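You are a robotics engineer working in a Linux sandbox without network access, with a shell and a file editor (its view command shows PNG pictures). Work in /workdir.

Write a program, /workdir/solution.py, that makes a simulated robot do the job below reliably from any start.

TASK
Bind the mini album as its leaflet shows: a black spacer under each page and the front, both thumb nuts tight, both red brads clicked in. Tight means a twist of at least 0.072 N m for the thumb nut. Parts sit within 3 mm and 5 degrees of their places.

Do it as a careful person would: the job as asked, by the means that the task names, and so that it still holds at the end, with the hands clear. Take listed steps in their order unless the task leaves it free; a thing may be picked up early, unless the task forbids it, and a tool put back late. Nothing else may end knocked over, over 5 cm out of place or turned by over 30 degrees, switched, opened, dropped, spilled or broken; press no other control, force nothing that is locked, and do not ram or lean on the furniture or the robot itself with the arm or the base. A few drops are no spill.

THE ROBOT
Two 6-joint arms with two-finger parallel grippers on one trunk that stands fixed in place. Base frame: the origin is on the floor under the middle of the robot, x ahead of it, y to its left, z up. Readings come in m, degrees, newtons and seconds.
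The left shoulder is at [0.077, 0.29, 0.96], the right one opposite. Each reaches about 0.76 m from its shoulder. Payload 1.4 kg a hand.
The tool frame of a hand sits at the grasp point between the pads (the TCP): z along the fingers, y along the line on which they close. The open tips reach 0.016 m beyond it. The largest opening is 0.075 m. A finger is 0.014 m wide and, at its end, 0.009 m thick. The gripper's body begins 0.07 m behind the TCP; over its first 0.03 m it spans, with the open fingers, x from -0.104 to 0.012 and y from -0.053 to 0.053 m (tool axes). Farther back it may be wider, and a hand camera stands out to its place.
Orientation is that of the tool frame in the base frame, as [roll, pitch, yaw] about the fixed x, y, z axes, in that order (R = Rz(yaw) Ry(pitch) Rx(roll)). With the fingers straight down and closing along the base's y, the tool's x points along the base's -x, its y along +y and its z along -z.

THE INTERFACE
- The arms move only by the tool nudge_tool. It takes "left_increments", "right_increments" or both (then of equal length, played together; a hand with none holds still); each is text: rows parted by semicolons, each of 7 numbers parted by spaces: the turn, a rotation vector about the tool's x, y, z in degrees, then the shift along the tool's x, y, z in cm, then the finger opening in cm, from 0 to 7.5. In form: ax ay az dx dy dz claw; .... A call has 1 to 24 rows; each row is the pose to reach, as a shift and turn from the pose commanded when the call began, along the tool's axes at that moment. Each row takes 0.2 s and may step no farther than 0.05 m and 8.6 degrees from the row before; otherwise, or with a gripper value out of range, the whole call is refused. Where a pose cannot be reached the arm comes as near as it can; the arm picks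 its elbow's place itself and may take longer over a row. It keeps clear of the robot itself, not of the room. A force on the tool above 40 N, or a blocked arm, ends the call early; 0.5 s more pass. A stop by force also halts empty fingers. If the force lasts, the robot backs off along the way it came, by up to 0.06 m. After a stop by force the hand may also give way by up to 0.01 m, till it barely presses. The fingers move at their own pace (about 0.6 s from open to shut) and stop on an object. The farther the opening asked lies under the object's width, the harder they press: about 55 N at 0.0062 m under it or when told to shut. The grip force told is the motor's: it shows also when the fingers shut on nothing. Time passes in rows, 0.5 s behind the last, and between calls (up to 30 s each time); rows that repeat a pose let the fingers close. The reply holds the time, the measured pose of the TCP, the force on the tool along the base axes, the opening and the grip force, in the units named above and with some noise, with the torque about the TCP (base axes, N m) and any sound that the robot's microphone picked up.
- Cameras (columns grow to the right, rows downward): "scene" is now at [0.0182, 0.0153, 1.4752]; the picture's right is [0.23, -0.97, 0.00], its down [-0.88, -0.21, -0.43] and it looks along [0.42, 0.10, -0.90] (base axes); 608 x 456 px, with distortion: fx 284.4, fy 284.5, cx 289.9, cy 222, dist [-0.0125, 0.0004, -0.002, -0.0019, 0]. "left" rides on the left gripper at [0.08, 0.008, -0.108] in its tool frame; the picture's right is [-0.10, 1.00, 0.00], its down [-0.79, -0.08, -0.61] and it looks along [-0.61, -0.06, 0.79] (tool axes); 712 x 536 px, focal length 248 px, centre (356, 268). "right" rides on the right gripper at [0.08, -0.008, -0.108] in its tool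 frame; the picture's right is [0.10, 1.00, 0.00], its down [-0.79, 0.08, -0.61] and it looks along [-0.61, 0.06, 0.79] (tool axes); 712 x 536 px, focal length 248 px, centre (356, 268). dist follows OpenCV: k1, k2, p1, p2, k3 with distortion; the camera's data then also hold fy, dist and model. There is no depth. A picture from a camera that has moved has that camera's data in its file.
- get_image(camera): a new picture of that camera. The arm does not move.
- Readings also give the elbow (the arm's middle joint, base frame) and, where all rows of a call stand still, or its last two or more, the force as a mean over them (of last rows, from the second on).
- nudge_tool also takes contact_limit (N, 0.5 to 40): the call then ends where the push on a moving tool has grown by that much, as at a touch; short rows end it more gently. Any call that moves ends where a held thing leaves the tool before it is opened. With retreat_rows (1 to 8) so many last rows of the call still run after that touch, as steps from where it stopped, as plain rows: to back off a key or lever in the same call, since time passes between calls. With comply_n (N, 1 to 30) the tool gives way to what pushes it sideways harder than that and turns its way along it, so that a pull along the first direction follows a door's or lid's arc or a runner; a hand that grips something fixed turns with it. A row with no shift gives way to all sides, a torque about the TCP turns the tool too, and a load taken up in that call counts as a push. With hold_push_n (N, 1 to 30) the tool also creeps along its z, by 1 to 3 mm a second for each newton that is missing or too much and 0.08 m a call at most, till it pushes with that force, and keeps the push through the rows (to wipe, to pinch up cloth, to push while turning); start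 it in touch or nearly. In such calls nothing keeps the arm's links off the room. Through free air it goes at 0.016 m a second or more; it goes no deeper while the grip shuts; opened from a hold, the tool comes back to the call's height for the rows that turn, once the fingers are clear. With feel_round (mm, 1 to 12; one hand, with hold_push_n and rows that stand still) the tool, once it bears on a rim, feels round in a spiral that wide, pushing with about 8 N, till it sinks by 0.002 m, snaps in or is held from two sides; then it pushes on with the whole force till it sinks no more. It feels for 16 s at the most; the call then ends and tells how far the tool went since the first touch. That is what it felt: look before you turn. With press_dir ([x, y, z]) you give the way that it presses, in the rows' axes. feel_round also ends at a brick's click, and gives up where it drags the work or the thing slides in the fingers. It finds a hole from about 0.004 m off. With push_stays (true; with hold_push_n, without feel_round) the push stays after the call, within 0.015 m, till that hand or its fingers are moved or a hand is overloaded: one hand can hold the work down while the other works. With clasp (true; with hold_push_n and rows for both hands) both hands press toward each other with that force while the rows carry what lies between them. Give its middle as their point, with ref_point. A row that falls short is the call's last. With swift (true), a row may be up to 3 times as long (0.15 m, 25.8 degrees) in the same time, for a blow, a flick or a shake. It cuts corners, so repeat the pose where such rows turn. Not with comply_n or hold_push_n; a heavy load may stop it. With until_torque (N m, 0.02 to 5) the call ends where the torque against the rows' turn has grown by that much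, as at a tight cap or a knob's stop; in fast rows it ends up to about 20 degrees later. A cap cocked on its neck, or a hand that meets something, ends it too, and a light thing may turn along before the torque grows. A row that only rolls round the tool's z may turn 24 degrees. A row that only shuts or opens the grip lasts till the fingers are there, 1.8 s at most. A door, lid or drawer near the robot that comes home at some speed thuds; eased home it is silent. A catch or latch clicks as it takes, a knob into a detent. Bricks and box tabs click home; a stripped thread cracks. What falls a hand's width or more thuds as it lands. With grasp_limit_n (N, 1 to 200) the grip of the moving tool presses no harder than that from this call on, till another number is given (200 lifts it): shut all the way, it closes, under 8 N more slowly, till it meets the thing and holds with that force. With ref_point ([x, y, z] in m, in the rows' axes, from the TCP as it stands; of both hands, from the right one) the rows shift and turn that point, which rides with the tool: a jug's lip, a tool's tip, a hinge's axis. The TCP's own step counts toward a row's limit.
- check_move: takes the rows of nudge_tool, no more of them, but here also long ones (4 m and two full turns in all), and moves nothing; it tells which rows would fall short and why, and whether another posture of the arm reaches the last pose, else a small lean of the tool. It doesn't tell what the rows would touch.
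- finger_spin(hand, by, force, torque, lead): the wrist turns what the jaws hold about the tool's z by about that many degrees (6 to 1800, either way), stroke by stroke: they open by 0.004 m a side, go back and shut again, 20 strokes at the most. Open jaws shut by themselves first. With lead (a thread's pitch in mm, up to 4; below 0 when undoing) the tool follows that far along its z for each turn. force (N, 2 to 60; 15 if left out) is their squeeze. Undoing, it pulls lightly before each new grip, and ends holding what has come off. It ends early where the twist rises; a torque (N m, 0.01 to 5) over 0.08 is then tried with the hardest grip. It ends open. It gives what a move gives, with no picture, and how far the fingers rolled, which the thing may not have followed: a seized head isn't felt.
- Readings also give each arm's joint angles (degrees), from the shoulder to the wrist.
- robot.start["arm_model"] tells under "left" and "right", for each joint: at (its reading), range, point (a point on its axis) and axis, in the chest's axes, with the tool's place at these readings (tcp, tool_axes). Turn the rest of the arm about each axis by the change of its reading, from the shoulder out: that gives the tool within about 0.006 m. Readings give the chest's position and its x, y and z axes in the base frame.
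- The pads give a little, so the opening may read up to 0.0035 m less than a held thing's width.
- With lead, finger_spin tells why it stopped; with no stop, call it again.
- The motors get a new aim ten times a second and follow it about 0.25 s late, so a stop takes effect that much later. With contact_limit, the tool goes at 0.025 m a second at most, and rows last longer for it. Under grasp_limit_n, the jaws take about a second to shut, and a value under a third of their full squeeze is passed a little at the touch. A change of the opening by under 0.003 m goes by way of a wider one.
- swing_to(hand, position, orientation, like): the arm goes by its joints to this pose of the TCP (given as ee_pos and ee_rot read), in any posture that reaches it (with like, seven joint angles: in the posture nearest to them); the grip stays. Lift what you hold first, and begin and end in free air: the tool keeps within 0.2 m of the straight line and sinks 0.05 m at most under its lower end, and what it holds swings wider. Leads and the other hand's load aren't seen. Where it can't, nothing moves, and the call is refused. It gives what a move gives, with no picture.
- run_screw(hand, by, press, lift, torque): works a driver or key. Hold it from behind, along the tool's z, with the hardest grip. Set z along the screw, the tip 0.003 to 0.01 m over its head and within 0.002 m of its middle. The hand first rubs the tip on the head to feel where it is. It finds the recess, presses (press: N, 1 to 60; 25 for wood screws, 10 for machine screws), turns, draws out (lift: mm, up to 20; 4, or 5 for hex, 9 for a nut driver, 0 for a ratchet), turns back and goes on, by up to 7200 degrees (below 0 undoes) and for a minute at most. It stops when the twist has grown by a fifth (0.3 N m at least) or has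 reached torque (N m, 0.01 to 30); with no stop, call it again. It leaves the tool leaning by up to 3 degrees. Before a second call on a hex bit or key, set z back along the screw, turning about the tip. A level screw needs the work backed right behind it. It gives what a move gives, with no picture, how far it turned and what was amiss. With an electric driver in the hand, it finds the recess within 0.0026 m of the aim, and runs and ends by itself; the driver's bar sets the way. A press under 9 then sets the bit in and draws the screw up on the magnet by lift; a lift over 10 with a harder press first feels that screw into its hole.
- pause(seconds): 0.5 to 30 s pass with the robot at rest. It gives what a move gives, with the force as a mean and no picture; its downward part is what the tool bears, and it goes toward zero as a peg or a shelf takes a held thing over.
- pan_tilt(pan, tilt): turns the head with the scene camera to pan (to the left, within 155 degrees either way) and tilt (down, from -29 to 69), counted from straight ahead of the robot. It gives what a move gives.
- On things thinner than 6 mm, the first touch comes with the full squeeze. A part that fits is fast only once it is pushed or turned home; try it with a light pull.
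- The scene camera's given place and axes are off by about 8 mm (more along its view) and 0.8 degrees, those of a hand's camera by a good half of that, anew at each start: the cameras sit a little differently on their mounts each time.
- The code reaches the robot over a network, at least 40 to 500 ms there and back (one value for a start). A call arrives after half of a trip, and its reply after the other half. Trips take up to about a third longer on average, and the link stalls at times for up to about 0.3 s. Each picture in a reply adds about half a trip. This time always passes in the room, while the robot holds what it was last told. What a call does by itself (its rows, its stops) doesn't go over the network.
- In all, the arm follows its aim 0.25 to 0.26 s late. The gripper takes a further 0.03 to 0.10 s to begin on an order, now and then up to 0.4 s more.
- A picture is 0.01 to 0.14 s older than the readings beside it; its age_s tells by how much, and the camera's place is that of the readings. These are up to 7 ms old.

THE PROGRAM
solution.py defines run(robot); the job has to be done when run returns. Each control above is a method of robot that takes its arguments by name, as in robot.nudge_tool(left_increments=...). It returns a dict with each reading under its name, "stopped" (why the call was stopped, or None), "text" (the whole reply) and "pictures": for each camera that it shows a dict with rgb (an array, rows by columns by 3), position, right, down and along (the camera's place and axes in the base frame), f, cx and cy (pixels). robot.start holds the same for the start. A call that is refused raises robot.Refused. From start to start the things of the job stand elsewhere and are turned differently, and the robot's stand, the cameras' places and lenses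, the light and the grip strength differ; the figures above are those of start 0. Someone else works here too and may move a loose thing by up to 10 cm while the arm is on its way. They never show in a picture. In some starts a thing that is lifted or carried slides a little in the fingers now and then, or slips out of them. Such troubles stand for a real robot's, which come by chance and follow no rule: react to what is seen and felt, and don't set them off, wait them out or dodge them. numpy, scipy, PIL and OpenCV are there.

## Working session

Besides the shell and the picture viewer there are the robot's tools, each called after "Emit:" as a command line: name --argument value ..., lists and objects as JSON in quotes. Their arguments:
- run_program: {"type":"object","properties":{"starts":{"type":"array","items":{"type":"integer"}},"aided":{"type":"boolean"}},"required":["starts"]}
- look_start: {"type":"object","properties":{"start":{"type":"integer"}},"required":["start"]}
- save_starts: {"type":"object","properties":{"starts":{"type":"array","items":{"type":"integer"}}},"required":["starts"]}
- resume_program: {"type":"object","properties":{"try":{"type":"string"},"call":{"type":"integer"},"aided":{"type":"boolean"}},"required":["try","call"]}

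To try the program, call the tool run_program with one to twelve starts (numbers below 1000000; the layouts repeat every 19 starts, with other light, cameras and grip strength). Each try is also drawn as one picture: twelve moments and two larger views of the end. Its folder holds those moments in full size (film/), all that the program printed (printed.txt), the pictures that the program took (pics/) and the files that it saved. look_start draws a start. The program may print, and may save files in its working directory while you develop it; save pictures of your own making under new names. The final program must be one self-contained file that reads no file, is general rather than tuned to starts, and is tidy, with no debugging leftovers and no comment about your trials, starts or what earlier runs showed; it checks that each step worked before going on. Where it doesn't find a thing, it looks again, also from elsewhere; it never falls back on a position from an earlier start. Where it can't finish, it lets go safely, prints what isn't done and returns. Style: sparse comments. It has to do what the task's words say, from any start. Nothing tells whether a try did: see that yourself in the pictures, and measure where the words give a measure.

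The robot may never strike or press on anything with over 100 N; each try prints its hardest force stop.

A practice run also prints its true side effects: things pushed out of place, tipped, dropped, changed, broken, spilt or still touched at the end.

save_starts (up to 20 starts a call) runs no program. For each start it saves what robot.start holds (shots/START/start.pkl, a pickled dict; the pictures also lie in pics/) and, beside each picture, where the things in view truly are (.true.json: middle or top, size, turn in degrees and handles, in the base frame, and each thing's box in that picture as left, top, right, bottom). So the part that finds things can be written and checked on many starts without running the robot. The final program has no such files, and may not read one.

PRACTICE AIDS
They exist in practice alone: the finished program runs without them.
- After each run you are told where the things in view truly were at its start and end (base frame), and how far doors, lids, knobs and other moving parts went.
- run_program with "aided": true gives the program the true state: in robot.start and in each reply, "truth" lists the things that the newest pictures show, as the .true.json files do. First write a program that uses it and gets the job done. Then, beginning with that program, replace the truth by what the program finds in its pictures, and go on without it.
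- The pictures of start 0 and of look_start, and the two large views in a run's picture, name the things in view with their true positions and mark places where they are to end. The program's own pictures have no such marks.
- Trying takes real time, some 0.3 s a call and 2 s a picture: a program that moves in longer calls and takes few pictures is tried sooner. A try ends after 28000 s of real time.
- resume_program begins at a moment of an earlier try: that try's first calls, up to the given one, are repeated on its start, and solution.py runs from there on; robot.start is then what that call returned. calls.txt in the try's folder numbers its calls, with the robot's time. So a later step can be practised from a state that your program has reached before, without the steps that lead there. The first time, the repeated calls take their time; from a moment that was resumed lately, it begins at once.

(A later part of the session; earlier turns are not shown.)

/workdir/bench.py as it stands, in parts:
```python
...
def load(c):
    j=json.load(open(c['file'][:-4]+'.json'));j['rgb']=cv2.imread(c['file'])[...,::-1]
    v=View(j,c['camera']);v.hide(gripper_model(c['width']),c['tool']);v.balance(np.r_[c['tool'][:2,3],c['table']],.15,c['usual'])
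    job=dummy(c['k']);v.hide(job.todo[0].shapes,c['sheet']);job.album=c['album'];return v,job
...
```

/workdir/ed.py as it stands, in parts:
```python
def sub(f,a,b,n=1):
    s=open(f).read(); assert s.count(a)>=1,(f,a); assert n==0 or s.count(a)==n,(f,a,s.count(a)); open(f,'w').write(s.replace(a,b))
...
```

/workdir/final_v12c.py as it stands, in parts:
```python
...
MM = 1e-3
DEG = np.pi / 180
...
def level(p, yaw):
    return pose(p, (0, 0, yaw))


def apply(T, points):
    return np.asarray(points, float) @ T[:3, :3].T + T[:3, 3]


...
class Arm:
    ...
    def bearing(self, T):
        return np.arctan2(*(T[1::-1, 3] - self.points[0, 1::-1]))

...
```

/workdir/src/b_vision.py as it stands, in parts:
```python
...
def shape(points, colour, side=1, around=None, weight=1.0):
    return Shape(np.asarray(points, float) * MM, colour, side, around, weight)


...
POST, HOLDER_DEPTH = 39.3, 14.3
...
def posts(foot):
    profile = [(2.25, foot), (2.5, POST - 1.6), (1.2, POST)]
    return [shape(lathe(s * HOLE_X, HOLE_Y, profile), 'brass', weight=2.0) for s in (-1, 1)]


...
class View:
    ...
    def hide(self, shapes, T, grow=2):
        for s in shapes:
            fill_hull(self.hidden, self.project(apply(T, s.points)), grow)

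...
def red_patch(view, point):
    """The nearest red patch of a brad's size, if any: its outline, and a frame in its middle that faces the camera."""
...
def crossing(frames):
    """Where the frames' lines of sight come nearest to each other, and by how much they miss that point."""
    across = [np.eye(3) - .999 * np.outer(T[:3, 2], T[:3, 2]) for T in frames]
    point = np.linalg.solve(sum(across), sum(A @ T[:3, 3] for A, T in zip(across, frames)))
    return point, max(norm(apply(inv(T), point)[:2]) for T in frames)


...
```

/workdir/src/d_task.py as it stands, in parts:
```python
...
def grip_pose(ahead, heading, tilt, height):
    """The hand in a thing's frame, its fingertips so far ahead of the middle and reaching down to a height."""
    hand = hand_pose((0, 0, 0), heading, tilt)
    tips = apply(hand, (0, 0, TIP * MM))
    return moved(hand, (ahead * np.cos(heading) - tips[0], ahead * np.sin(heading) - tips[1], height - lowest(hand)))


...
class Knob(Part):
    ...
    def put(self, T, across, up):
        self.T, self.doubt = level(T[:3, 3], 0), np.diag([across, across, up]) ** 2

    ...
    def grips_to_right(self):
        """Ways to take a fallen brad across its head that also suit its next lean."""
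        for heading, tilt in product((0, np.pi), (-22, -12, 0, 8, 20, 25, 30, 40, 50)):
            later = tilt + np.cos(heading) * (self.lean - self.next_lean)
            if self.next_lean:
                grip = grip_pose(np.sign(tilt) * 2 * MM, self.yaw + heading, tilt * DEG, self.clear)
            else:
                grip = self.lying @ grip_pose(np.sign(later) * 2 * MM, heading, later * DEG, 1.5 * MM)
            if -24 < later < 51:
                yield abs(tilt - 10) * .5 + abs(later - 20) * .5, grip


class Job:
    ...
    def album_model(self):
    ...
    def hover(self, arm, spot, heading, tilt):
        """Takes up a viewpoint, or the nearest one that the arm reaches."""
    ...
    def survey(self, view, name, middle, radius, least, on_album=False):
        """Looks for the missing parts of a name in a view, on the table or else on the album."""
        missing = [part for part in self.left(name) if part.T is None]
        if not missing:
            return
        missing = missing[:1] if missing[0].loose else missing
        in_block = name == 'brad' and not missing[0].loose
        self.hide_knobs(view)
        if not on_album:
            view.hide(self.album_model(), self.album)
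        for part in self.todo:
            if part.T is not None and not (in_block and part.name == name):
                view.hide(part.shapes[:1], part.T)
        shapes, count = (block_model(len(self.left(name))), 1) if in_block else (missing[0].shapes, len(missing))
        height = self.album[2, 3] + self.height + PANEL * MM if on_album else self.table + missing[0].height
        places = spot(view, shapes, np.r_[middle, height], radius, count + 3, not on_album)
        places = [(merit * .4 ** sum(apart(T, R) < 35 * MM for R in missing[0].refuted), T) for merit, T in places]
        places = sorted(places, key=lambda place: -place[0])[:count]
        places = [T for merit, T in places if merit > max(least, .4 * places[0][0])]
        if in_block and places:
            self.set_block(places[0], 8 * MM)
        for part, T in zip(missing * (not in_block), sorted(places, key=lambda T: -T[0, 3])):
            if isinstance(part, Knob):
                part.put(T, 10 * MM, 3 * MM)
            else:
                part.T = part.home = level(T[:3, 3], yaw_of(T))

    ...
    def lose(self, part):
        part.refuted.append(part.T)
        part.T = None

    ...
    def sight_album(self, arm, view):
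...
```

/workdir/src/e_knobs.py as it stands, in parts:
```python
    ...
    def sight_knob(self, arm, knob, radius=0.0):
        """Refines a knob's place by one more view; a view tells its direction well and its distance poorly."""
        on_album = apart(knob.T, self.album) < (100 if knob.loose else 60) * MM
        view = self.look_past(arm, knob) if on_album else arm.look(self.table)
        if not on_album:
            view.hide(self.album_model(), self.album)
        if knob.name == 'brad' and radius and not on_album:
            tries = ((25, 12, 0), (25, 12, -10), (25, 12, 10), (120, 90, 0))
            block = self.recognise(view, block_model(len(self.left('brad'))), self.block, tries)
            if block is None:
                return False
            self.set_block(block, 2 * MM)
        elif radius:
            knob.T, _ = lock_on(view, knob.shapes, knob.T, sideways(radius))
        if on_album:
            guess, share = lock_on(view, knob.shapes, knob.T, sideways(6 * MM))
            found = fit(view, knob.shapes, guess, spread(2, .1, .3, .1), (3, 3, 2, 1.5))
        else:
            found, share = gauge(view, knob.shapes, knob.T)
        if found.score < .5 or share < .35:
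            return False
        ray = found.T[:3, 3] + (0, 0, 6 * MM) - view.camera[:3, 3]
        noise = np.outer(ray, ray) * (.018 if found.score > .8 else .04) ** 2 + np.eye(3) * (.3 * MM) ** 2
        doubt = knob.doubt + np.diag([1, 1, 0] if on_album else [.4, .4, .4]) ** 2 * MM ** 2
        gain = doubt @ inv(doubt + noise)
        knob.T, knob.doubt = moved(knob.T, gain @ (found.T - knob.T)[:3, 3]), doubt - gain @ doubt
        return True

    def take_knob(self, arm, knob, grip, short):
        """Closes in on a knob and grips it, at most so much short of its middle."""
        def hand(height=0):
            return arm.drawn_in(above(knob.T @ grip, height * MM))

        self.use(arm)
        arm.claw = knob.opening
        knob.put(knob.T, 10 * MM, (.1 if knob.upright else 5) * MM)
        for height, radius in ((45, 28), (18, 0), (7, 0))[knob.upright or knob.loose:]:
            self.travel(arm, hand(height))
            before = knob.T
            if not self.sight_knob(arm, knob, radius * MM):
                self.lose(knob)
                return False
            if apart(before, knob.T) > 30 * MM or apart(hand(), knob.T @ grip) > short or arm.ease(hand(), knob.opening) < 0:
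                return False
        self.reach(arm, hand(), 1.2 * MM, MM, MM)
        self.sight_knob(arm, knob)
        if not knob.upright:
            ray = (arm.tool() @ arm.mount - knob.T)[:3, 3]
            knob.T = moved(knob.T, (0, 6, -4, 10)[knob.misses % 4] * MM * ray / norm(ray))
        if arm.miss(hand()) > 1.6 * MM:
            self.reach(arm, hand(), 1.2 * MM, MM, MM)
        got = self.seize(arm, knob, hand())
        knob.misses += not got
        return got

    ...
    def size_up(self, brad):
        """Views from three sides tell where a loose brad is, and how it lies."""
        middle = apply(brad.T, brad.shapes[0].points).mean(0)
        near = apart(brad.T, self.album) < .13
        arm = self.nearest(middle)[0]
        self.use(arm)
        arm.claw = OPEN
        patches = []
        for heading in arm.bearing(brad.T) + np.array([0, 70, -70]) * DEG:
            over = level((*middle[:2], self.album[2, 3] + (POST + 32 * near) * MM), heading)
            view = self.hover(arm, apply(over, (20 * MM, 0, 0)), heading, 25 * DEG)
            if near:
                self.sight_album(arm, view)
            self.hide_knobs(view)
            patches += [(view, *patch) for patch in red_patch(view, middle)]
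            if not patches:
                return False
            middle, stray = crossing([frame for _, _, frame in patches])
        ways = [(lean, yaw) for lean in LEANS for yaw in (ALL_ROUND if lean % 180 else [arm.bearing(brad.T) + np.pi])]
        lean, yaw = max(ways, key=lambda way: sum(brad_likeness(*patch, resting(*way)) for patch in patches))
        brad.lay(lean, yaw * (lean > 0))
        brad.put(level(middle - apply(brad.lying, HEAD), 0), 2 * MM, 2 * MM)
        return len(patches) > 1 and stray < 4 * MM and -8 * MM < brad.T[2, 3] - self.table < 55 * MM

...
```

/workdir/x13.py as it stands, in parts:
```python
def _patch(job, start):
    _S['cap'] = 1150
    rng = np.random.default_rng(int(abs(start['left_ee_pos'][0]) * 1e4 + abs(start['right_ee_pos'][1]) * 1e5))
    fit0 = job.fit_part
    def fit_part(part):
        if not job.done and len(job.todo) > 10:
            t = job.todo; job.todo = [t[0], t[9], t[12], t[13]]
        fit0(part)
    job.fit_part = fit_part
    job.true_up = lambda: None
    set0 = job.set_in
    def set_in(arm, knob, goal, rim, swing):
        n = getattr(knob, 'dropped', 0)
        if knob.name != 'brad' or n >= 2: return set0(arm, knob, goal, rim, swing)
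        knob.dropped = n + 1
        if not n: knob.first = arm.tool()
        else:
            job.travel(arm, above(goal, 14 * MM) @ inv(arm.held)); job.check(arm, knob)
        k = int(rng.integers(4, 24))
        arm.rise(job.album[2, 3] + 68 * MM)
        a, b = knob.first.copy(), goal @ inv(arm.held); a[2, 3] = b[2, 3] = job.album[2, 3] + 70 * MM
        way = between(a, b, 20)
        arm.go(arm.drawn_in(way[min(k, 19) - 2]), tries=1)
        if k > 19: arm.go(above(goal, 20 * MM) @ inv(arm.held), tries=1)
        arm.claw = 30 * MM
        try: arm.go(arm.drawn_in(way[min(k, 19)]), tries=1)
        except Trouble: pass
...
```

```bash
cd /workdir && grep -n "" runs/038_start5/trace.txt | awk -F: '{split($2,a," "); if (a[1]>=211 && a[1]<=226) print}' | cut -c1-260 | head -40; echo; for p in "2 394" "6 461" "3 247"; do set -- $p; awk -v t=$2 '$1>=t-4 && $1<=t' runs/038_start$1/trace.txt | cut -c1-200 | tail -12; echo; done; ls runs/038_start2 | head -20
```

```text
199:  211   go -> [501. -84. 906.] x1 off [ 1.58 -0.11  0.55] [ 0.26 -0.47 -0.19] F [-1.7, -2.2, -2.5] w 74.4
200:  211   TRUE [616. -43. 753.] y-135 t0 | [721. -94. 757.] y-141 t0
201:  211     o036 red 1.0 16 [-1.66 -0.54 -0.43 -0.    0.   -0.03] (4 fits)
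202:  211   survey -> brad [612.2 -52.4 755.3] yaw 0.0 lean 0.0 | brad [ 719.7 -102.6  754.3] yaw 0.0 lean 0.0
203:  211  find -> [612.2 -52.4 755.3] yaw 0.0 lean 0.0
204:  211  click_in ==== brad call 108
205:  211   size_up [612.2 -52.4 755.3] yaw 0.0 lean 0.0
206:  213    go -> [579. -67. 828.] x1 off [-0.65 -0.78 -0.73] [-0.22 -0.18 -0.05] F [-5.8, -3.3, -0.7] w 74.4
207:  215    go -> [579. -67. 799.] x1 off [ 0.15 -0.77 -0.67] [ 0.06  0.43 -0.1 ] F [-0.1, 1.6, 0.5] w 74.4
208:  215    TRUE [616. -43. 753.] y-135 t0
209:  215      patch o037 [612.19 -52.42 761.2 ] [array([609.96, -51.95, 758.58])]
210:  217    go -> [579. -68. 828.] x1 off [0.64 0.38 3.23] [ 0.19 -0.35 -0.01] F [1.6, 1.1, -0.5] w 74.4
211:  220    go -> [543. -64. 828.] x1 off [-1.54  1.5  -4.3 ] [-0.22  0.61  0.25] F [9.7, 5.3, -0.3] w 74.4
212:  221    go -> [543. -64. 799.] x1 off [ 0.96 -1.03  3.81] [ 0.27 -0.5   0.02] F [3.2, 1.2, 0.6] w 74.4
213:  221    TRUE [616. -43. 753.] y-135 t0
214:  221      patch o038 [609.96 -51.95 758.58] [array([614.48, -53.71, 758.67])]
215:  223    go -> [544. -65. 828.] x1 off [1.19 0.36 2.74] [ 0.03 -0.18 -0.05] F [-13.1, -5.6, -1.3] w 74.4
216:  225    TEXT right hand out of reach, approached as far as the arm can: row 5 (row 5: the arm can't take that pose from this posture; short by 0.002 m and 7.0 degrees)
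217:  225    go TROUBLE the right arm falls short of a pose
218:  225    size_up TROUBLE the right arm falls short of a pose
219:  225   click_in TROUBLE the right arm falls short of a pose
220:  225  recover brad

  393   go -> [376. -17. 820.] x1 off [ 2.05 -3.23  2.51] [-0.27 -0.37 -0.23] F [-1.1, 1.9, 0.6] w 32.4
  394   go -> [376. -17. 797.] x1 off [-0.48  1.21 -0.78] [ 0.13  0.16 -0.18] F [0.2, -0.3, 0.6] w 32.4
  394   TRUE [373. -30. 775.] y37 t180
  394     o064 walnut 0.95 598 [-0.26 -0.01  4.93 -0.1  -0.51  0.06] (7 fits)
  394   learn [-0.22  0.82  2.02 -0.35 -0.6  -0.15] -> [-0.11  0.02  0.18 -0.24 -0.27 -0.02]
  394     lock [-0.67 -0.67  0.  ] 0.33
  394     o064 red 1.0 27 [ 0.25  0.82  0.   -0.   -0.01 -0.  ] 
  394   sight_knob -> False [379.4 -14.2 760.2] yaw 0.0 lean 0.0 sd [10. 10.  5.]
  394  find brad

  458   go -> [416. -26. 819.] x1 off [-0.84 -0.45  0.16] [-0.75  0.51 -0.98] F [6.1, 6.8, -1.7] w 32.9
  461   go -> [416. -26. 795.] x2 off [-0.63 -0.65 -0.84] [-0.11  0.27  0.21] F [-1.5, -1.5, 0.8] w 32.9
  461   TRUE [411. -35. 774.] y159 t91 | [ 661. -130.  757.] y-120 t0
  461     o069 walnut 0.93 536 [ 0.03  3.51  0.06  0.2  -0.05 -0.03] (7 fits)
  461   learn [-0.48  0.64  0.08  0.2   0.02  0.11] -> [-0.01  0.01  0.01  0.04 -0.02  0.02]
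  461     lock [ 2.   -0.67  0.  ] 0.29
  461     o069 red 0.66 29 [ 0.84  0.9   0.   -0.01  0.   -0.  ] 
  461   sight_knob -> False [416.3 -26.  759.3] yaw 0.0 lean 0.0 sd [10. 10.  5.]
  461  find brad

  243   go -> [447.  -6. 829.] x1 off [ 1.61 -0.   -2.54] [-0.81  0.83 -0.17] F [2.2, 1.9, 0.8] w 32.1
  247   go -> [447.  -6. 787.] x2 off [-1.9   0.04 -3.25] [-0.09  0.19  0.34] F [-7.4, -5.4, 1.4] w 32.1
  247   TRUE [440. -14. 753.] y35 t180 | [655. -52. 757.] y-140 t0
  247     o041 walnut 0.87 1269 [ 0.02  0.4   0.65 -0.16 -0.12  0.19] (7 fits)
  247   learn [ 0.02  0.4   0.65 -0.16 -0.12  0.19] -> [ 0.    0.    0.03 -0.02 -0.01  0.01]
  247     lock [ 4.67 -0.67  0.  ] 0.3
  247     o041 red 0.19 32 [ 0.81 -0.6  -0.    0.    0.   -0.  ] 
  247   sight_knob -> False [447.7  -5.4 749.6] yaw 0.0 lean 0.0 sd [10. 10.  5.]
  247  find brad

calls.txt
film
film.png
log.pkl
o001.jpg
o002.jpg
o007.jpg
o008.jpg
o013.jpg
o014.jpg
o015.jpg
o016.jpg
o017.jpg
o018.jpg
o019.jpg
o020.jpg
o021.jpg
o022.jpg
o023.jpg
o024.jpg
```

```bash
cd /workdir && python3 -c "
import cv2, numpy as np
ims=[cv2.imread('runs/038_start%s/o%03d.jpg'%p) for p in ((2,64),(6,69),(3,41))]
print([i.shape for i in ims])
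out=np.hstack([cv2.resize(i[int(i.shape[0]*.35):int(i.shape[0]*.8), int(i.shape[1]*.35):int(i.shape[1]*.65)],None,fx=2,fy=2,interpolation=cv2.INTER_CUBIC) for i in ims])
cv2.imwrite('v/a.png',out); print(out.shape)
"; grep -n "def has_hue" -A8 src/b_vision.py; sed -n 1,58p src/c_motion.py | grep -n "low\|high\|BENT\|JOINTS"; python3 -c "
import pickle; s=pickle.load(open('shots/1/start.pkl','rb')); print([j['range'] for j in s['arm_model']['right']['joints']] if 'joints' in s['arm_model']['right'] else s['arm_model']['right'])"
```

```text
[(842, 1024, 3), (842, 1024, 3), (842, 1024, 3)]
(758, 1842, 3)
342:def has_hue(rgb, colour):
343-    own = hue(COLOURS[colour])
344-    along, across = np.moveaxis(hue(rgb) @ np.c_[own, own[::-1] * (1, -1)] / (own @ own), -1, 0)
345-    return np.clip((along - .4) / .3, 0, 1) * np.clip((.75 - abs(across)) / .3, 0, 1)
346-
347-
348-def lock_on(view, shapes, T, shifts):
349-    """The shifted pose at which a small coloured thing covers most of its hue, and the share that it covers."""
350-    points = apply(T, shapes[0].points)
5:JOINTS = [0, 1, 3, 4, 5, 6]
10:BENT = 26 * DEG                                             # with a straighter elbow the arm strays
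47:        axes = np.array(model['axis'], float)[JOINTS] @ self.chest[:3, :3].T
49:        self.points = apply(self.chest, np.array(model['point'])[JOINTS])
53:        self.zero = np.radians(model['at'])[JOINTS]
54:        self.low, self.high = np.radians(model['range'])[JOINTS].T
{'at': [30.04, 13.96, 0.0, 91.35, 74.8, 89.7, 29.8], 'range': [[-148.0, 173.0], [-88.0, 118.0], [0.0, 0.0], [2.0, 175.0], [-88.0, 88.0], [2.0, 178.0], [-118.0, 118.0]], 'point': [[0.06, -0.3, -0.0409], [0.0773, -0.29, 0.0], [0.0773, -0.29, 0.0], [0.1325, -0.2581, 0.2562], [0.3507, -0.1319, 0.2494], [0.3848, -0.1122, 0.1753], [0.3505, -0.1318, 0.1401]], 'axis': [[0.0, 0.0, 1.0], [-0.5006, 0.8657, 0.0], [0.0, 0.0, 0.0], [-0.5006, 0.8657, 0.0], [-0.5006, 0.8657, 0.0], [-0.8657, -0.5006, 0.002], [-0.0044, 0.0036, -1.0]], 'slides': [False, False, False, False, False, False, False], 'tcp': [0.3059, -0.1316, 0.0093], 'tool_axes': [[-1.0, -0.0041, 0.0043], [-0.0041, 1.0, 0.0036], [-0.0044, 0.0036, -1.0]]}
```

View /workdir/v/a.png

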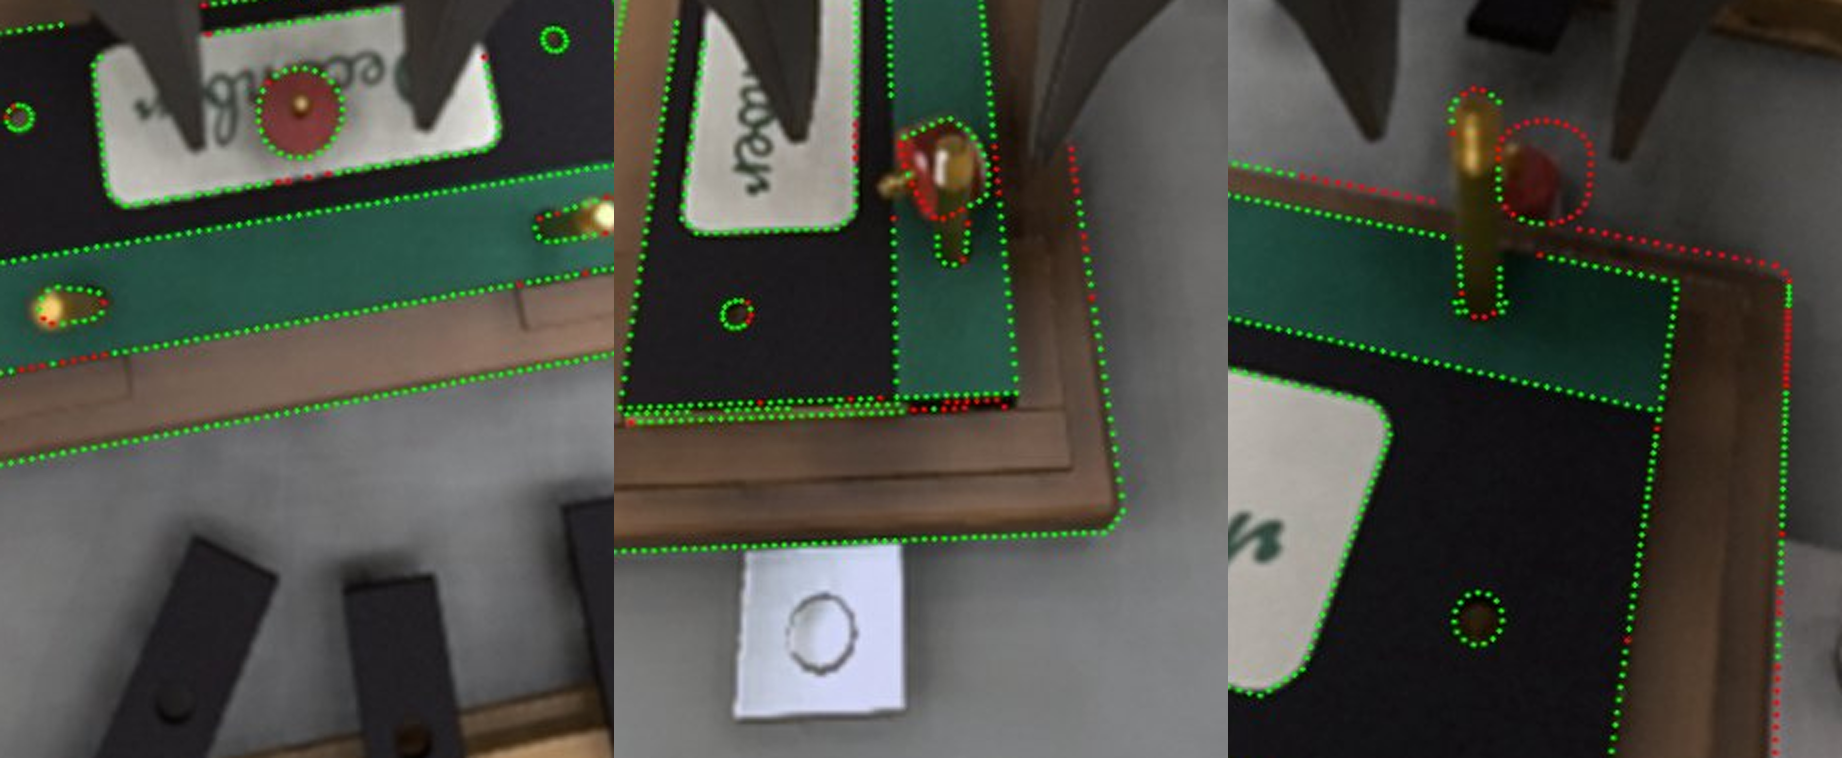

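```bash
cd /workdir && cat ed.py && cat > p29.py <<'EOF'
from ed import *
sub(E, """        if not on_album:
            view.hide(self.album_model(), self.album)
        if knob.name == 'brad' and radius""", """        if knob.loose:
            self.hide_knobs(view)
        elif not on_album:
            view.hide(self.album_model(), self.album)
        if knob.name == 'brad' and radius""")
sub(E, """        if found.score < .5 or share < .35:
            return False
""", """        if found.score < .5 or share < .35 and not (knob.loose and found.score > .9):
            return False
""")
sub(E, """        knob.put(knob.T, 10 * MM, (.1 if knob.upright else 5) * MM)
""", """        knob.put(knob.T, 10 * MM, (.1 if knob.upright else 2 if knob.loose else 5) * MM)
""")
sub(E, """            if not self.sight_knob(arm, knob, radius * MM):
                self.lose(knob)""", """            if not self.sight_knob(arm, knob, radius * MM) and not knob.loose:
                self.lose(knob)""")
sub(E, """        if not knob.upright:
            ray =""", """        if not knob.upright and not knob.loose:
            ray =""")
sub(E, """        for heading in arm.bearing(brad.T) + np.array([0, 70, -70]) * DEG:
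            over = level((*middle[:2], self.album[2, 3] + (POST + 32 * near) * MM), heading)
            view = self.hover(arm, apply(over, (20 * MM, 0, 0)), heading, 25 * DEG)
            if near:
                self.sight_album(arm, view)
            self.hide_knobs(view)
            patches += [(view, *patch) for patch in red_patch(view, middle)]
            if not patches:
                return False
            middle, stray = crossing([frame for _, _, frame in patches])
""", """        for heading in arm.bearing(brad.T) + np.array([60, 0, -60]) * DEG:
            over = level((*middle[:2], self.album[2, 3] + (POST + 32 * near) * MM), heading)
            with suppress(Trouble):
                view = self.hover(arm, apply(over, (20 * MM, 0, 0)), heading, 25 * DEG)
                if near:
                    self.sight_album(arm, view)
                self.hide_knobs(view)
                patches += [(view, *patch) for patch in red_patch(view, middle)]
            if patches:
                middle, stray = crossing([frame for _, _, frame in patches])
        if len(patches) < 2:
            return False
""")
sub(E, "return len(patches) > 1 and stray < 4 * MM", "return stray < 4 * MM")
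sub(D, """                grip = self.lying @ grip_pose(np.sign(later) * 2 * MM, heading, later * DEG, 1.5 * MM)
            if -24 < later < 51:
                yield abs(tilt - 10) * .5 + abs(later - 20) * .5, grip""", """                grip = self.lying @ grip_pose(np.sin(later * DEG) * 5.5 * MM, heading, later * DEG, .5 * MM)
            if -24 < later < 51:
                yield abs(tilt - 10) * .4 + abs(later - 15) * .6, grip""")
EOF
python3 p29.py && python3 - <<'EOF'
s=open('/workdir/x13.py').read()
s=s.replace("""            t = job.todo; job.todo = [t[0], t[9], t[12], t[13]]
""","""            t = job.todo; job.todo = [t[0], t[9], t[12], t[13]]; job.omitted = [p for p in t if p not in job.todo and p.T is not None]
""").replace("""    job.true_up = lambda: None
""","""    job.true_up = lambda: None
    job.omitted = []
    def hide_knobs(view):
        Job.hide_knobs(job, view)
        if job.todo[0].loose:
            view.hide(posts(job.height / MM), job.album, 2)
            for p in job.omitted:
                if p.name == 'red': view.hide(p.shapes[:1], p.T, 25)
    job.hide_knobs = hide_knobs
""")
open('/workdir/x13.py','w').write(s)
EOF
grep -n "def hide" -A10 src/b_vision.py; ./build.sh dev x13.py
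```

```text
def sub(f,a,b,n=1):
    s=open(f).read(); assert s.count(a)>=1,(f,a); assert n==0 or s.count(a)==n,(f,a,s.count(a)); open(f,'w').write(s.replace(a,b))
def cut(f,a,b,new):
    s=open(f).read(); assert s.count(a)==1,(f,a,s.count(a)); i=s.index(a); j=s.index(b,i+len(a)) if b else len(s); open(f,'w').write(s[:i]+new+s[j:])
A='src/a_geom.py';B='src/b_vision.py';C='src/c_motion.py';D='src/d_task.py';E='src/e_knobs.py';Z='src/z_debug.py'
175:    def hide(self, shapes, T, grow=2):
176-        for s in shapes:
177-            fill_hull(self.hidden, self.project(apply(T, s.points)), grow)
178-
179-    def plan(self, centre, radius, step):
180-        """The level plane through centre as seen from above: colours, visibility and points."""
181-        ticks = np.arange(-int(radius / step), int(radius / step) + 1) * step
182-        x, y = np.meshgrid(ticks, ticks)
183-        points = np.dstack([x, y, 0 * x]) + centre
184-        return (*self.sample(self.project(points)), points)
185-
2397 solution.py
```

Emit:
run_program --starts '[2,3,4,5,6,7,8,9]' --aided true

```text
start 2: the program ran to its end; ended at 1155 s after 692 calls; force stops 2, the hardest at 40 N; side effects: album brad2 is still touched; picture: runs/039_start2/film.png
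truly, at the start (base frame, m): spacer strip middle [0.404, 0.128, 0.76], turned 45.0 degrees; album page middle [0.282, 0.093, 0.761], turned -135.0 degrees; spacer strip middle [0.437, 0.095, 0.76], turned 45.0 degrees; album page middle [0.585, -0.208, 0.761], turned 52.0 degrees; spacer strip middle [0.47, 0.062, 0.76], turned 45.0 degrees; album page middle [0.514, -0.153, 0.761], turned 52.0 degrees; spacer strip middle [0.504, 0.029, 0.76], turned 45.0 degrees; album page middle [0.219, 0.157, 0.761], turned -135.0 degrees; spacer strip middle [0.537, -0.004, 0.76], turned 45.0 degrees; album front middle [0.327, 0.229, 0.759], turned -29.0 degrees; thumb nut middle [0.619, -0.065, 0.752], turned -148.0 degrees; berry brad middle [0.635, -0.006, 0.757], turned -140.0 degrees; thumb nut middle [0.646, -0.097, 0.752], turned -113.0 degrees; berry brad middle [0.667, -0.044, 0.757], turned -140.0 degrees; page rest middle [0.25, 0.125, 0.751], turned -45.0 degrees; cover rest middle [0.327, 0.229, 0.751], turned 61.0 degrees
truly, at the end (base frame, m): spacer strip middle [0.405, 0.128, 0.76], turned 46.0 degrees; album page middle [0.282, 0.093, 0.761], turned -135.0 degrees; spacer strip middle [0.439, 0.096, 0.76], turned 46.0 degrees; album page middle [0.585, -0.198, 0.761], turned 46.0 degrees; spacer strip middle [0.474, 0.066, 0.76], turned 45.0 degrees; album page middle [0.533, -0.158, 0.761], turned 44.0 degrees; spacer strip middle [0.5, 0.027, 0.76], turned 47.0 degrees; album page middle [0.219, 0.157, 0.761], turned -135.0 degrees; spacer strip middle [0.391, -0.012, 0.762], turned -45.0 degrees; album front middle [0.377, -0.027, 0.765], turned -46.0 degrees; thumb nut middle [0.619, -0.065, 0.752], turned -148.0 degrees; berry brad middle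 [0.334, -0.001, 0.769], turned 176.0 degrees; thumb nut middle [0.646, -0.097, 0.752], turned -113.0 degrees; berry brad middle [0.401, -0.071, 0.77], turned -63.0 degrees; album back middle [0.377, -0.027, 0.778], turned -45.0 degrees; spacer rest middle [0.472, 0.063, 0.751], turned -44.0 degrees
truly, parts that move: red gift box right lid wing turns from 90 (shut) to 0 (open) degrees: 0 at the start, 0 to 0 on the way, 0 at the end; red gift box right inner wall turns from 90 (shut) to 0 (open) degrees: 0 at the start, 0 to 0 on the way, 0 at the end; red gift box lid turns from 90 (shut) to 0 (open) degrees: -0 at the start, -0 to -0 on the way, -0 at the end; red gift box right back ear turns from 90 (shut) to 0 (open) degrees: 0 at the start, 0 to 0 on the way, 0 at the end
DROP 15 194; .
DROP 17 434; .
DROP 11 686; .
DROP 19 798; .
cap; left 1

start 3: the program ran to its end; ended at 1152 s after 615 calls; force stops 0; side effects: none; picture: runs/039_start3/film.png
truly, at the start (base frame, m): spacer strip middle [0.411, 0.158, 0.76], turned 40.0 degrees; album page middle [0.268, 0.111, 0.761], turned -138.0 degrees; spacer strip middle [0.441, 0.122, 0.76], turned 40.0 degrees; album page middle [0.556, -0.195, 0.761], turned 50.0 degrees; spacer strip middle [0.471, 0.086, 0.76], turned 40.0 degrees; album page middle [0.487, -0.137, 0.761], turned 50.0 degrees; spacer strip middle [0.501, 0.05, 0.76], turned 40.0 degrees; album page middle [0.208, 0.178, 0.761], turned -138.0 degrees; spacer strip middle [0.532, 0.014, 0.76], turned 40.0 degrees; album front middle [0.3, 0.264, 0.759], turned -51.0 degrees; thumb nut middle [0.592, -0.1, 0.752], turned -112.0 degrees; berry brad middle [0.637, -0.021, 0.757], turned -139.0 degrees;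 thumb nut middle [0.652, -0.123, 0.752], turned -115.0 degrees; berry brad middle [0.67, -0.059, 0.757], turned -139.0 degrees; page rest middle [0.238, 0.144, 0.751], turned -48.0 degrees; cover rest middle [0.3, 0.264, 0.751], turned 39.0 degrees
truly, at the end (base frame, m): spacer strip middle [0.441, 0.172, 0.76], turned 52.0 degrees; album page middle [0.268, 0.111, 0.761], turned -138.0 degrees; spacer strip middle [0.475, 0.139, 0.76], turned 52.0 degrees; album page middle [0.556, -0.195, 0.761], turned 50.0 degrees; spacer strip middle [0.509, 0.107, 0.76], turned 51.0 degrees; album page middle [0.487, -0.137, 0.761], turned 50.0 degrees; spacer strip middle [0.521, 0.071, 0.758], turned 47.0 degrees; album page middle [0.208, 0.178, 0.761], turned -138.0 degrees; spacer strip middle [0.392, -0.012, 0.762], turned -45.0 degrees; album front middle [0.377, -0.026, 0.765], turned -45.0 degrees; thumb nut middle [0.592, -0.1, 0.752], turned -112.0 degrees; berry brad middle [0.333, 0.0, 0.771], turned 59.0 degrees; thumb nut middle [0.652, -0.123, 0.752], turned -115.0 degrees; berry brad middle [0.653, -0.051, 0.757], turned -137.0 degrees; album back middle [0.377, -0.026, 0.778], turned -45.0 degrees; page rest middle [0.238, 0.144, 0.751], turned -48.0 degrees
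truly, parts that move: red gift box right lid wing turns from 90 (shut) to 0 (open) degrees: 0 at the start, 0 to 0 on the way, 0 at the end; red gift box right back ear turns from 90 (shut) to 0 (open) degrees: 0 at the start, 0 to 0 on the way, 0 at the end
DROP 10 210; .
the left arm falls short of a pose
DROP 17 965; .
cap; left 2

start 4: the program ran to its end; ended at 1011 s after 534 calls; force stops 0; side effects: none; picture: runs/039_start4/film.png
truly, at the start (base frame, m): spacer strip middle [0.398, 0.142, 0.76], turned 51.0 degrees; album page middle [0.276, 0.13, 0.761], turned -129.0 degrees; spacer strip middle [0.434, 0.112, 0.76], turned 51.0 degrees; album page middle [0.574, -0.19, 0.761], turned 41.0 degrees; spacer strip middle [0.471, 0.083, 0.76], turned 51.0 degrees; album page middle [0.514, -0.123, 0.761], turned 41.0 degrees; spacer strip middle [0.507, 0.053, 0.76], turned 51.0 degrees; album page middle [0.206, 0.187, 0.761], turned -129.0 degrees; spacer strip middle [0.543, 0.023, 0.76], turned 51.0 degrees; album front middle [0.33, 0.281, 0.759], turned -74.0 degrees; thumb nut middle [0.582, -0.061, 0.752], turned -139.0 degrees; berry brad middle [0.617, 0.001, 0.757], turned -145.0 degrees; thumb nut middle [0.679, -0.113, 0.752], turned -117.0 degrees; berry brad middle [0.646, -0.04, 0.757], turned -145.0 degrees; page rest middle [0.241, 0.158, 0.751], turned -39.0 degrees; album back middle [0.377, -0.026, 0.778], turned -45.0 degrees
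truly, at the end (base frame, m): spacer strip middle [0.399, 0.144, 0.76], turned 50.0 degrees; album page middle [0.276, 0.13, 0.761], turned -129.0 degrees; spacer strip middle [0.435, 0.113, 0.76], turned 51.0 degrees; album page middle [0.575, -0.185, 0.761], turned 38.0 degrees; spacer strip middle [0.471, 0.084, 0.76], turned 51.0 degrees; album page middle [0.532, -0.129, 0.761], turned 25.0 degrees; spacer strip middle [0.535, 0.067, 0.76], turned 39.0 degrees; album page middle [0.206, 0.187, 0.761], turned -129.0 degrees; spacer strip middle [0.391, -0.012, 0.762], turned -45.0 degrees; album front middle [0.376, -0.026, 0.765], turned -45.0 degrees; thumb nut middle [0.582, -0.061, 0.752], turned -139.0 degrees; berry brad middle [0.332, -0.001, 0.769], turned -47.0 degrees; thumb nut middle [0.679, -0.113, 0.752], turned -117.0 degrees; berry brad middle [0.401, -0.07, 0.769], turned -10.0 degrees; red gift box right lid wing middle [0.205, 0.432, 0.746], turned to 0.0 degrees (shut 90.0, open 0.0); cover rest middle [0.33, 0.281, 0.751], turned 16.0 degrees
truly, parts that move: red gift box right lid wing turns from 90 (shut) to 0 (open) degrees: 0 at the start, 0 to 0 on the way, 0 at the end; red gift box right back ear turns from 90 (shut) to 0 (open) degrees: 0 at the start, 0 to 0 on the way, 0 at the end
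DROP 7 217; .
DROP 12 294; .
the left arm was stopped: stopped in row 2 (left hand): the held thing left the tool; the commanded pose is now the measured one
the brad does not find its way in
DROP 5 749; .
DROP 11 811; .
The album is bound.

start 5: the program ran to its end; ended at 1152 s after 641 calls; force stops 0; side effects: none; picture: runs/039_start5/film.png
truly, at the start (base frame, m): spacer strip middle [0.427, 0.142, 0.76], turned 48.0 degrees; album page middle [0.282, 0.1, 0.761], turned -126.0 degrees; spacer strip middle [0.461, 0.11, 0.76], turned 48.0 degrees; album page middle [0.591, -0.221, 0.761], turned 40.0 degrees; spacer strip middle [0.496, 0.078, 0.76], turned 48.0 degrees; album page middle [0.534, -0.151, 0.761], turned 40.0 degrees; spacer strip middle [0.531, 0.047, 0.76], turned 48.0 degrees; album page middle [0.209, 0.152, 0.761], turned -126.0 degrees; spacer strip middle [0.566, 0.015, 0.76], turned 48.0 degrees; album front middle [0.327, 0.228, 0.759], turned -44.0 degrees; thumb nut middle [0.506, -0.051, 0.752], turned -121.0 degrees; berry brad middle [0.689, -0.055, 0.757], turned -141.0 degrees; thumb nut middle [0.678, -0.125, 0.752], turned -127.0 degrees; berry brad middle [0.721, -0.094, 0.757], turned -141.0 degrees; page rest middle [0.245, 0.126, 0.751], turned -36.0 degrees; cover rest middle [0.327, 0.228, 0.751], turned 46.0 degrees
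truly, at the end (base frame, m): spacer strip middle [0.427, 0.142, 0.76], turned 48.0 degrees; album page middle [0.282, 0.1, 0.761], turned -126.0 degrees; spacer strip middle [0.461, 0.11, 0.76], turned 48.0 degrees; album page middle [0.598, -0.245, 0.761], turned 42.0 degrees; spacer strip middle [0.496, 0.078, 0.76], turned 48.0 degrees; album page middle [0.552, -0.172, 0.761], turned 49.0 degrees; spacer strip middle [0.531, 0.047, 0.76], turned 47.0 degrees; album page middle [0.209, 0.152, 0.761], turned -126.0 degrees; spacer strip middle [0.391, -0.012, 0.762], turned -45.0 degrees; album front middle [0.377, -0.027, 0.765], turned -45.0 degrees; thumb nut middle [0.506, -0.051, 0.752], turned -121.0 degrees; berry brad middle [0.333, -0.002, 0.769], turned -48.0 degrees; thumb nut middle [0.678, -0.125, 0.752], turned -127.0 degrees; page rest middle [0.245, 0.126, 0.751], turned -36.0 degrees; cover rest middle [0.327, 0.228, 0.751], turned 46.0 degrees; album back middle [0.377, -0.027, 0.778], turned -45.0 degrees
truly, parts that move: red gift box right lid wing turns from 90 (shut) to 0 (open) degrees: 0 at the start, 0 to 0 on the way, 0 at the end; red gift box lid turns from 90 (shut) to 0 (open) degrees: -0 at the start, -0 to -0 on the way, -0 at the end; red gift box right back ear turns from 90 (shut) to 0 (open) degrees: 0 at the start, 0 to 0 on the way, 0 at the end; red gift box right inner wall turns from 90 (shut) to 0 (open) degrees: 0 at the start, 0 to 0 on the way, 0 at the end
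DROP 5 200; .
DROP 7 252; .
the brad does not find its way in
DROP 7 856; .
the right arm was stopped: stopped in row 4 (right hand): the held thing left the tool; the commanded pose is now the measured one
cap; left 1

start 6: the program ran to its end; ended at 1151 s after 586 calls; force stops 0; side effects: none; picture: runs/039_start6/film.png
truly, at the start (base frame, m): spacer strip middle [0.42, 0.136, 0.76], turned 45.0 degrees; album page middle [0.266, 0.115, 0.761], turned -136.0 degrees; spacer strip middle [0.453, 0.103, 0.76], turned 45.0 degrees; album page middle [0.572, -0.21, 0.761], turned 42.0 degrees; spacer strip middle [0.487, 0.07, 0.76], turned 45.0 degrees; album page middle [0.512, -0.143, 0.761], turned 42.0 degrees; spacer strip middle [0.52, 0.036, 0.76], turned 45.0 degrees; album page middle [0.203, 0.18, 0.761], turned -136.0 degrees; spacer strip middle [0.553, 0.003, 0.76], turned 45.0 degrees; album front middle [0.343, 0.235, 0.759], turned -54.0 degrees; thumb nut middle [0.599, -0.056, 0.752], turned -131.0 degrees; berry brad middle [0.619, -0.106, 0.757], turned -119.0 degrees; thumb nut middle [0.626, 0.015, 0.752], turned -122.0 degrees; berry brad middle [0.662, -0.131, 0.757], turned -119.0 degrees; cover rest middle [0.343, 0.235, 0.751], turned 36.0 degrees; album back middle [0.377, -0.026, 0.778], turned -45.0 degrees
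truly, at the end (base frame, m): spacer strip middle [0.427, 0.146, 0.76], turned 46.0 degrees; album page middle [0.266, 0.115, 0.761], turned -136.0 degrees; spacer strip middle [0.424, 0.132, 0.764], turned 107.0 degrees; album page middle [0.572, -0.21, 0.761], turned 42.0 degrees; spacer strip middle [0.493, 0.078, 0.76], turned 42.0 degrees; album page middle [0.511, -0.141, 0.761], turned 44.0 degrees; spacer strip middle [0.531, 0.046, 0.76], turned 47.0 degrees; album page middle [0.203, 0.18, 0.761], turned -136.0 degrees; spacer strip middle [0.392, -0.011, 0.762], turned -45.0 degrees; album front middle [0.378, -0.026, 0.765], turned -45.0 degrees; thumb nut middle [0.598, -0.056, 0.752], turned -131.0 degrees; berry brad middle [0.334, 0.0, 0.769], turned 175.0 degrees; thumb nut middle [0.626, 0.015, 0.752], turned -122.0 degrees; berry brad middle [0.443, 0.072, 0.753], turned -177.0 degrees; page rest middle [0.234, 0.147, 0.751], turned -46.0 degrees; cover rest middle [0.343, 0.235, 0.751], turned 36.0 degrees
truly, parts that move: red gift box right lid wing turns from 90 (shut) to 0 (open) degrees: 0 at the start, 0 to 0 on the way, 0 at the end; red gift box lid turns from 90 (shut) to 0 (open) degrees: -0 at the start, -0 to -0 on the way, -0 at the end; red gift box right back ear turns from 90 (shut) to 0 (open) degrees: 0 at the start, 0 to 0 on the way, 0 at the end; red gift box right outer wall turns from 90 (shut) to 0 (open) degrees: -0 at the start, -0 to -0 on the way, -0 at the end
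DROP 13 222; .
DROP 23 368; .
DROP 9 471; .
DROP 12 575; .
cap; left 1

start 7: the program ran to its end; ended at 681 s after 422 calls; force stops 0; side effects: none; picture: runs/039_start7/film.png
truly, at the start (base frame, m): spacer strip middle [0.422, 0.133, 0.76], turned 48.0 degrees; album page middle [0.257, 0.102, 0.761], turned -153.0 degrees; spacer strip middle [0.458, 0.102, 0.76], turned 48.0 degrees; album page middle [0.579, -0.232, 0.761], turned 46.0 degrees; spacer strip middle [0.493, 0.071, 0.76], turned 48.0 degrees; album page middle [0.514, -0.169, 0.761], turned 46.0 degrees; spacer strip middle [0.528, 0.04, 0.76], turned 48.0 degrees; album page middle [0.217, 0.183, 0.761], turned -153.0 degrees; spacer strip middle [0.563, 0.008, 0.76], turned 48.0 degrees; album front middle [0.339, 0.239, 0.759], turned -36.0 degrees; thumb nut middle [0.486, -0.093, 0.752], turned -125.0 degrees; berry brad middle [0.679, -0.069, 0.757], turned -114.0 degrees; thumb nut middle [0.608, -0.128, 0.752], turned -150.0 degrees; berry brad middle [0.724, -0.09, 0.757], turned -114.0 degrees; page rest middle [0.237, 0.142, 0.751], turned -63.0 degrees; cover rest middle [0.339, 0.239, 0.751], turned 54.0 degrees
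truly, at the end (base frame, m): spacer strip middle [0.422, 0.133, 0.76], turned 48.0 degrees; album page middle [0.257, 0.102, 0.761], turned -153.0 degrees; spacer strip middle [0.458, 0.102, 0.76], turned 48.0 degrees; album page middle [0.579, -0.232, 0.761], turned 46.0 degrees; spacer strip middle [0.493, 0.071, 0.76], turned 48.0 degrees; album page middle [0.514, -0.169, 0.761], turned 46.0 degrees; spacer strip middle [0.528, 0.04, 0.76], turned 48.0 degrees; album page middle [0.217, 0.183, 0.761], turned -153.0 degrees; spacer strip middle [0.391, -0.011, 0.762], turned -45.0 degrees; album front middle [0.376, -0.026, 0.765], turned -45.0 degrees; thumb nut middle [0.486, -0.093, 0.752], turned -125.0 degrees; berry brad middle [0.332, -0.001, 0.769], turned -90.0 degrees; thumb nut middle [0.608, -0.128, 0.752], turned -150.0 degrees; berry brad middle [0.402, -0.07, 0.769], turned 128.0 degrees; red gift box right lid wing middle [0.205, 0.432, 0.746], turned to 0.0 degrees (shut 90.0, open 0.0); cover rest middle [0.339, 0.239, 0.751], turned 54.0 degrees
truly, parts that move: red gift box right lid wing turns from 90 (shut) to 0 (open) degrees: 0 at the start, 0 to 0 on the way, 0 at the end; red gift box right back ear turns from 90 (shut) to 0 (open) degrees: 0 at the start, 0 to 0 on the way, 0 at the end
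DROP 4 179; .
DROP 10 226; .
DROP 21 454; .
DROP 9 489; .
The album is bound.

start 8: the program ran to its end; ended at 1058 s after 646 calls; force stops 0; side effects: none; picture: runs/039_start8/film.png
truly, at the start (base frame, m): spacer strip middle [0.428, 0.125, 0.76], turned 45.0 degrees; album page middle [0.272, 0.127, 0.761], turned -137.0 degrees; spacer strip middle [0.461, 0.092, 0.76], turned 45.0 degrees; album page middle [0.572, -0.208, 0.761], turned 45.0 degrees; spacer strip middle [0.495, 0.059, 0.76], turned 45.0 degrees; album page middle [0.509, -0.144, 0.761], turned 45.0 degrees; spacer strip middle [0.528, 0.026, 0.76], turned 45.0 degrees; album page middle [0.211, 0.193, 0.761], turned -137.0 degrees; spacer strip middle [0.561, -0.008, 0.76], turned 45.0 degrees; album front middle [0.36, 0.218, 0.759], turned -37.0 degrees; thumb nut middle [0.599, -0.069, 0.752], turned -115.0 degrees; berry brad middle [0.656, -0.053, 0.757], turned -129.0 degrees; thumb nut middle [0.664, -0.159, 0.752], turned -146.0 degrees; berry brad middle [0.694, -0.085, 0.757], turned -129.0 degrees; page rest middle [0.242, 0.16, 0.751], turned -47.0 degrees; cover rest middle [0.36, 0.218, 0.751], turned 53.0 degrees
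truly, at the end (base frame, m): spacer strip middle [0.451, 0.138, 0.76], turned 36.0 degrees; album page middle [0.272, 0.127, 0.761], turned -137.0 degrees; spacer strip middle [0.458, 0.109, 0.761], turned 56.0 degrees; album page middle [0.572, -0.208, 0.761], turned 45.0 degrees; spacer strip middle [0.513, 0.068, 0.76], turned 40.0 degrees; album page middle [0.513, -0.138, 0.761], turned 44.0 degrees; spacer strip middle [0.54, 0.031, 0.76], turned 37.0 degrees; album page middle [0.211, 0.193, 0.761], turned -137.0 degrees; spacer strip middle [0.391, -0.012, 0.762], turned -45.0 degrees; album front middle [0.377, -0.027, 0.765], turned -44.0 degrees; thumb nut middle [0.599, -0.069, 0.752], turned -115.0 degrees; berry brad middle [0.333, -0.002, 0.769], turned -168.0 degrees; thumb nut middle [0.664, -0.159, 0.752], turned -146.0 degrees; berry brad middle [0.403, -0.07, 0.769], turned -104.0 degrees; red gift box right lid wing middle [0.205, 0.432, 0.746], turned to 0.0 degrees (shut 90.0, open 0.0); red gift box lid middle [0.14, 0.494, 0.746], turned to -0.0 degrees (shut 90.0, open 0.0)
truly, parts that move: red gift box right lid wing turns from 90 (shut) to 0 (open) degrees: 0 at the start, 0 to 0 on the way, 0 at the end; red gift box right inner wall turns from 90 (shut) to 0 (open) degrees: 0 at the start, 0 to 0 on the way, 0 at the end; red gift box lid turns from 90 (shut) to 0 (open) degrees: -0 at the start, -0 to -0 on the way, -0 at the end; red gift box right outer wall turns from 90 (shut) to 0 (open) degrees: -0 at the start, -0 to -0 on the way, -0 at the end
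DROP 5 193; .
DROP 23 347; .
DROP 12 438; .
DROP 16 589; .
The album is bound.

start 9: the program ran to its end; ended at 602 s after 376 calls; force stops 0; side effects: none; picture: runs/039_start9/film.png
truly, at the start (base frame, m): spacer strip middle [0.411, 0.162, 0.76], turned 44.0 degrees; album page middle [0.268, 0.123, 0.761], turned -140.0 degrees; spacer strip middle [0.444, 0.128, 0.76], turned 44.0 degrees; album page middle [0.563, -0.186, 0.761], turned 49.0 degrees; spacer strip middle [0.476, 0.094, 0.76], turned 44.0 degrees; album page middle [0.495, -0.128, 0.761], turned 49.0 degrees; spacer strip middle [0.509, 0.06, 0.76], turned 44.0 degrees; album page middle [0.21, 0.192, 0.761], turned -140.0 degrees; spacer strip middle [0.541, 0.026, 0.76], turned 44.0 degrees; album front middle [0.319, 0.286, 0.759], turned -37.0 degrees; thumb nut middle [0.597, -0.076, 0.752], turned -132.0 degrees; berry brad middle [0.637, -0.037, 0.757], turned -126.0 degrees; thumb nut middle [0.62, 0.024, 0.752], turned -111.0 degrees; berry brad middle [0.677, -0.066, 0.757], turned -126.0 degrees; page rest middle [0.239, 0.157, 0.751], turned -50.0 degrees; album back middle [0.377, -0.026, 0.778], turned -45.0 degrees
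truly, at the end (base frame, m): spacer strip middle [0.411, 0.162, 0.76], turned 44.0 degrees; album page middle [0.268, 0.123, 0.761], turned -140.0 degrees; spacer strip middle [0.444, 0.128, 0.76], turned 44.0 degrees; album page middle [0.587, -0.195, 0.761], turned 37.0 degrees; spacer strip middle [0.476, 0.094, 0.76], turned 43.0 degrees; album page middle [0.533, -0.124, 0.761], turned 35.0 degrees; spacer strip middle [0.517, 0.06, 0.76], turned 30.0 degrees; album page middle [0.21, 0.192, 0.761], turned -140.0 degrees; spacer strip middle [0.392, -0.011, 0.762], turned -45.0 degrees; album front middle [0.377, -0.025, 0.765], turned -45.0 degrees; thumb nut middle [0.597, -0.076, 0.752], turned -132.0 degrees; berry brad middle [0.333, 0.0, 0.769], turned -158.0 degrees; thumb nut middle [0.62, 0.024, 0.752], turned -111.0 degrees; berry brad middle [0.403, -0.069, 0.769], turned 116.0 degrees; red gift box right lid wing middle [0.205, 0.432, 0.746], turned to 0.0 degrees (shut 90.0, open 0.0); cover rest middle [0.319, 0.286, 0.751], turned 53.0 degrees
truly, parts that move: red gift box right lid wing turns from 90 (shut) to 0 (open) degrees: 0 at the start, 0 to 0 on the way, 0 at the end; red gift box right back ear turns from 90 (shut) to 0 (open) degrees: 0 at the start, 0 to 0 on the way, 0 at the end
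DROP 9 181; .
DROP 15 247; .
DROP 20 375; .
DROP 19 423; .
The album is bound.
```

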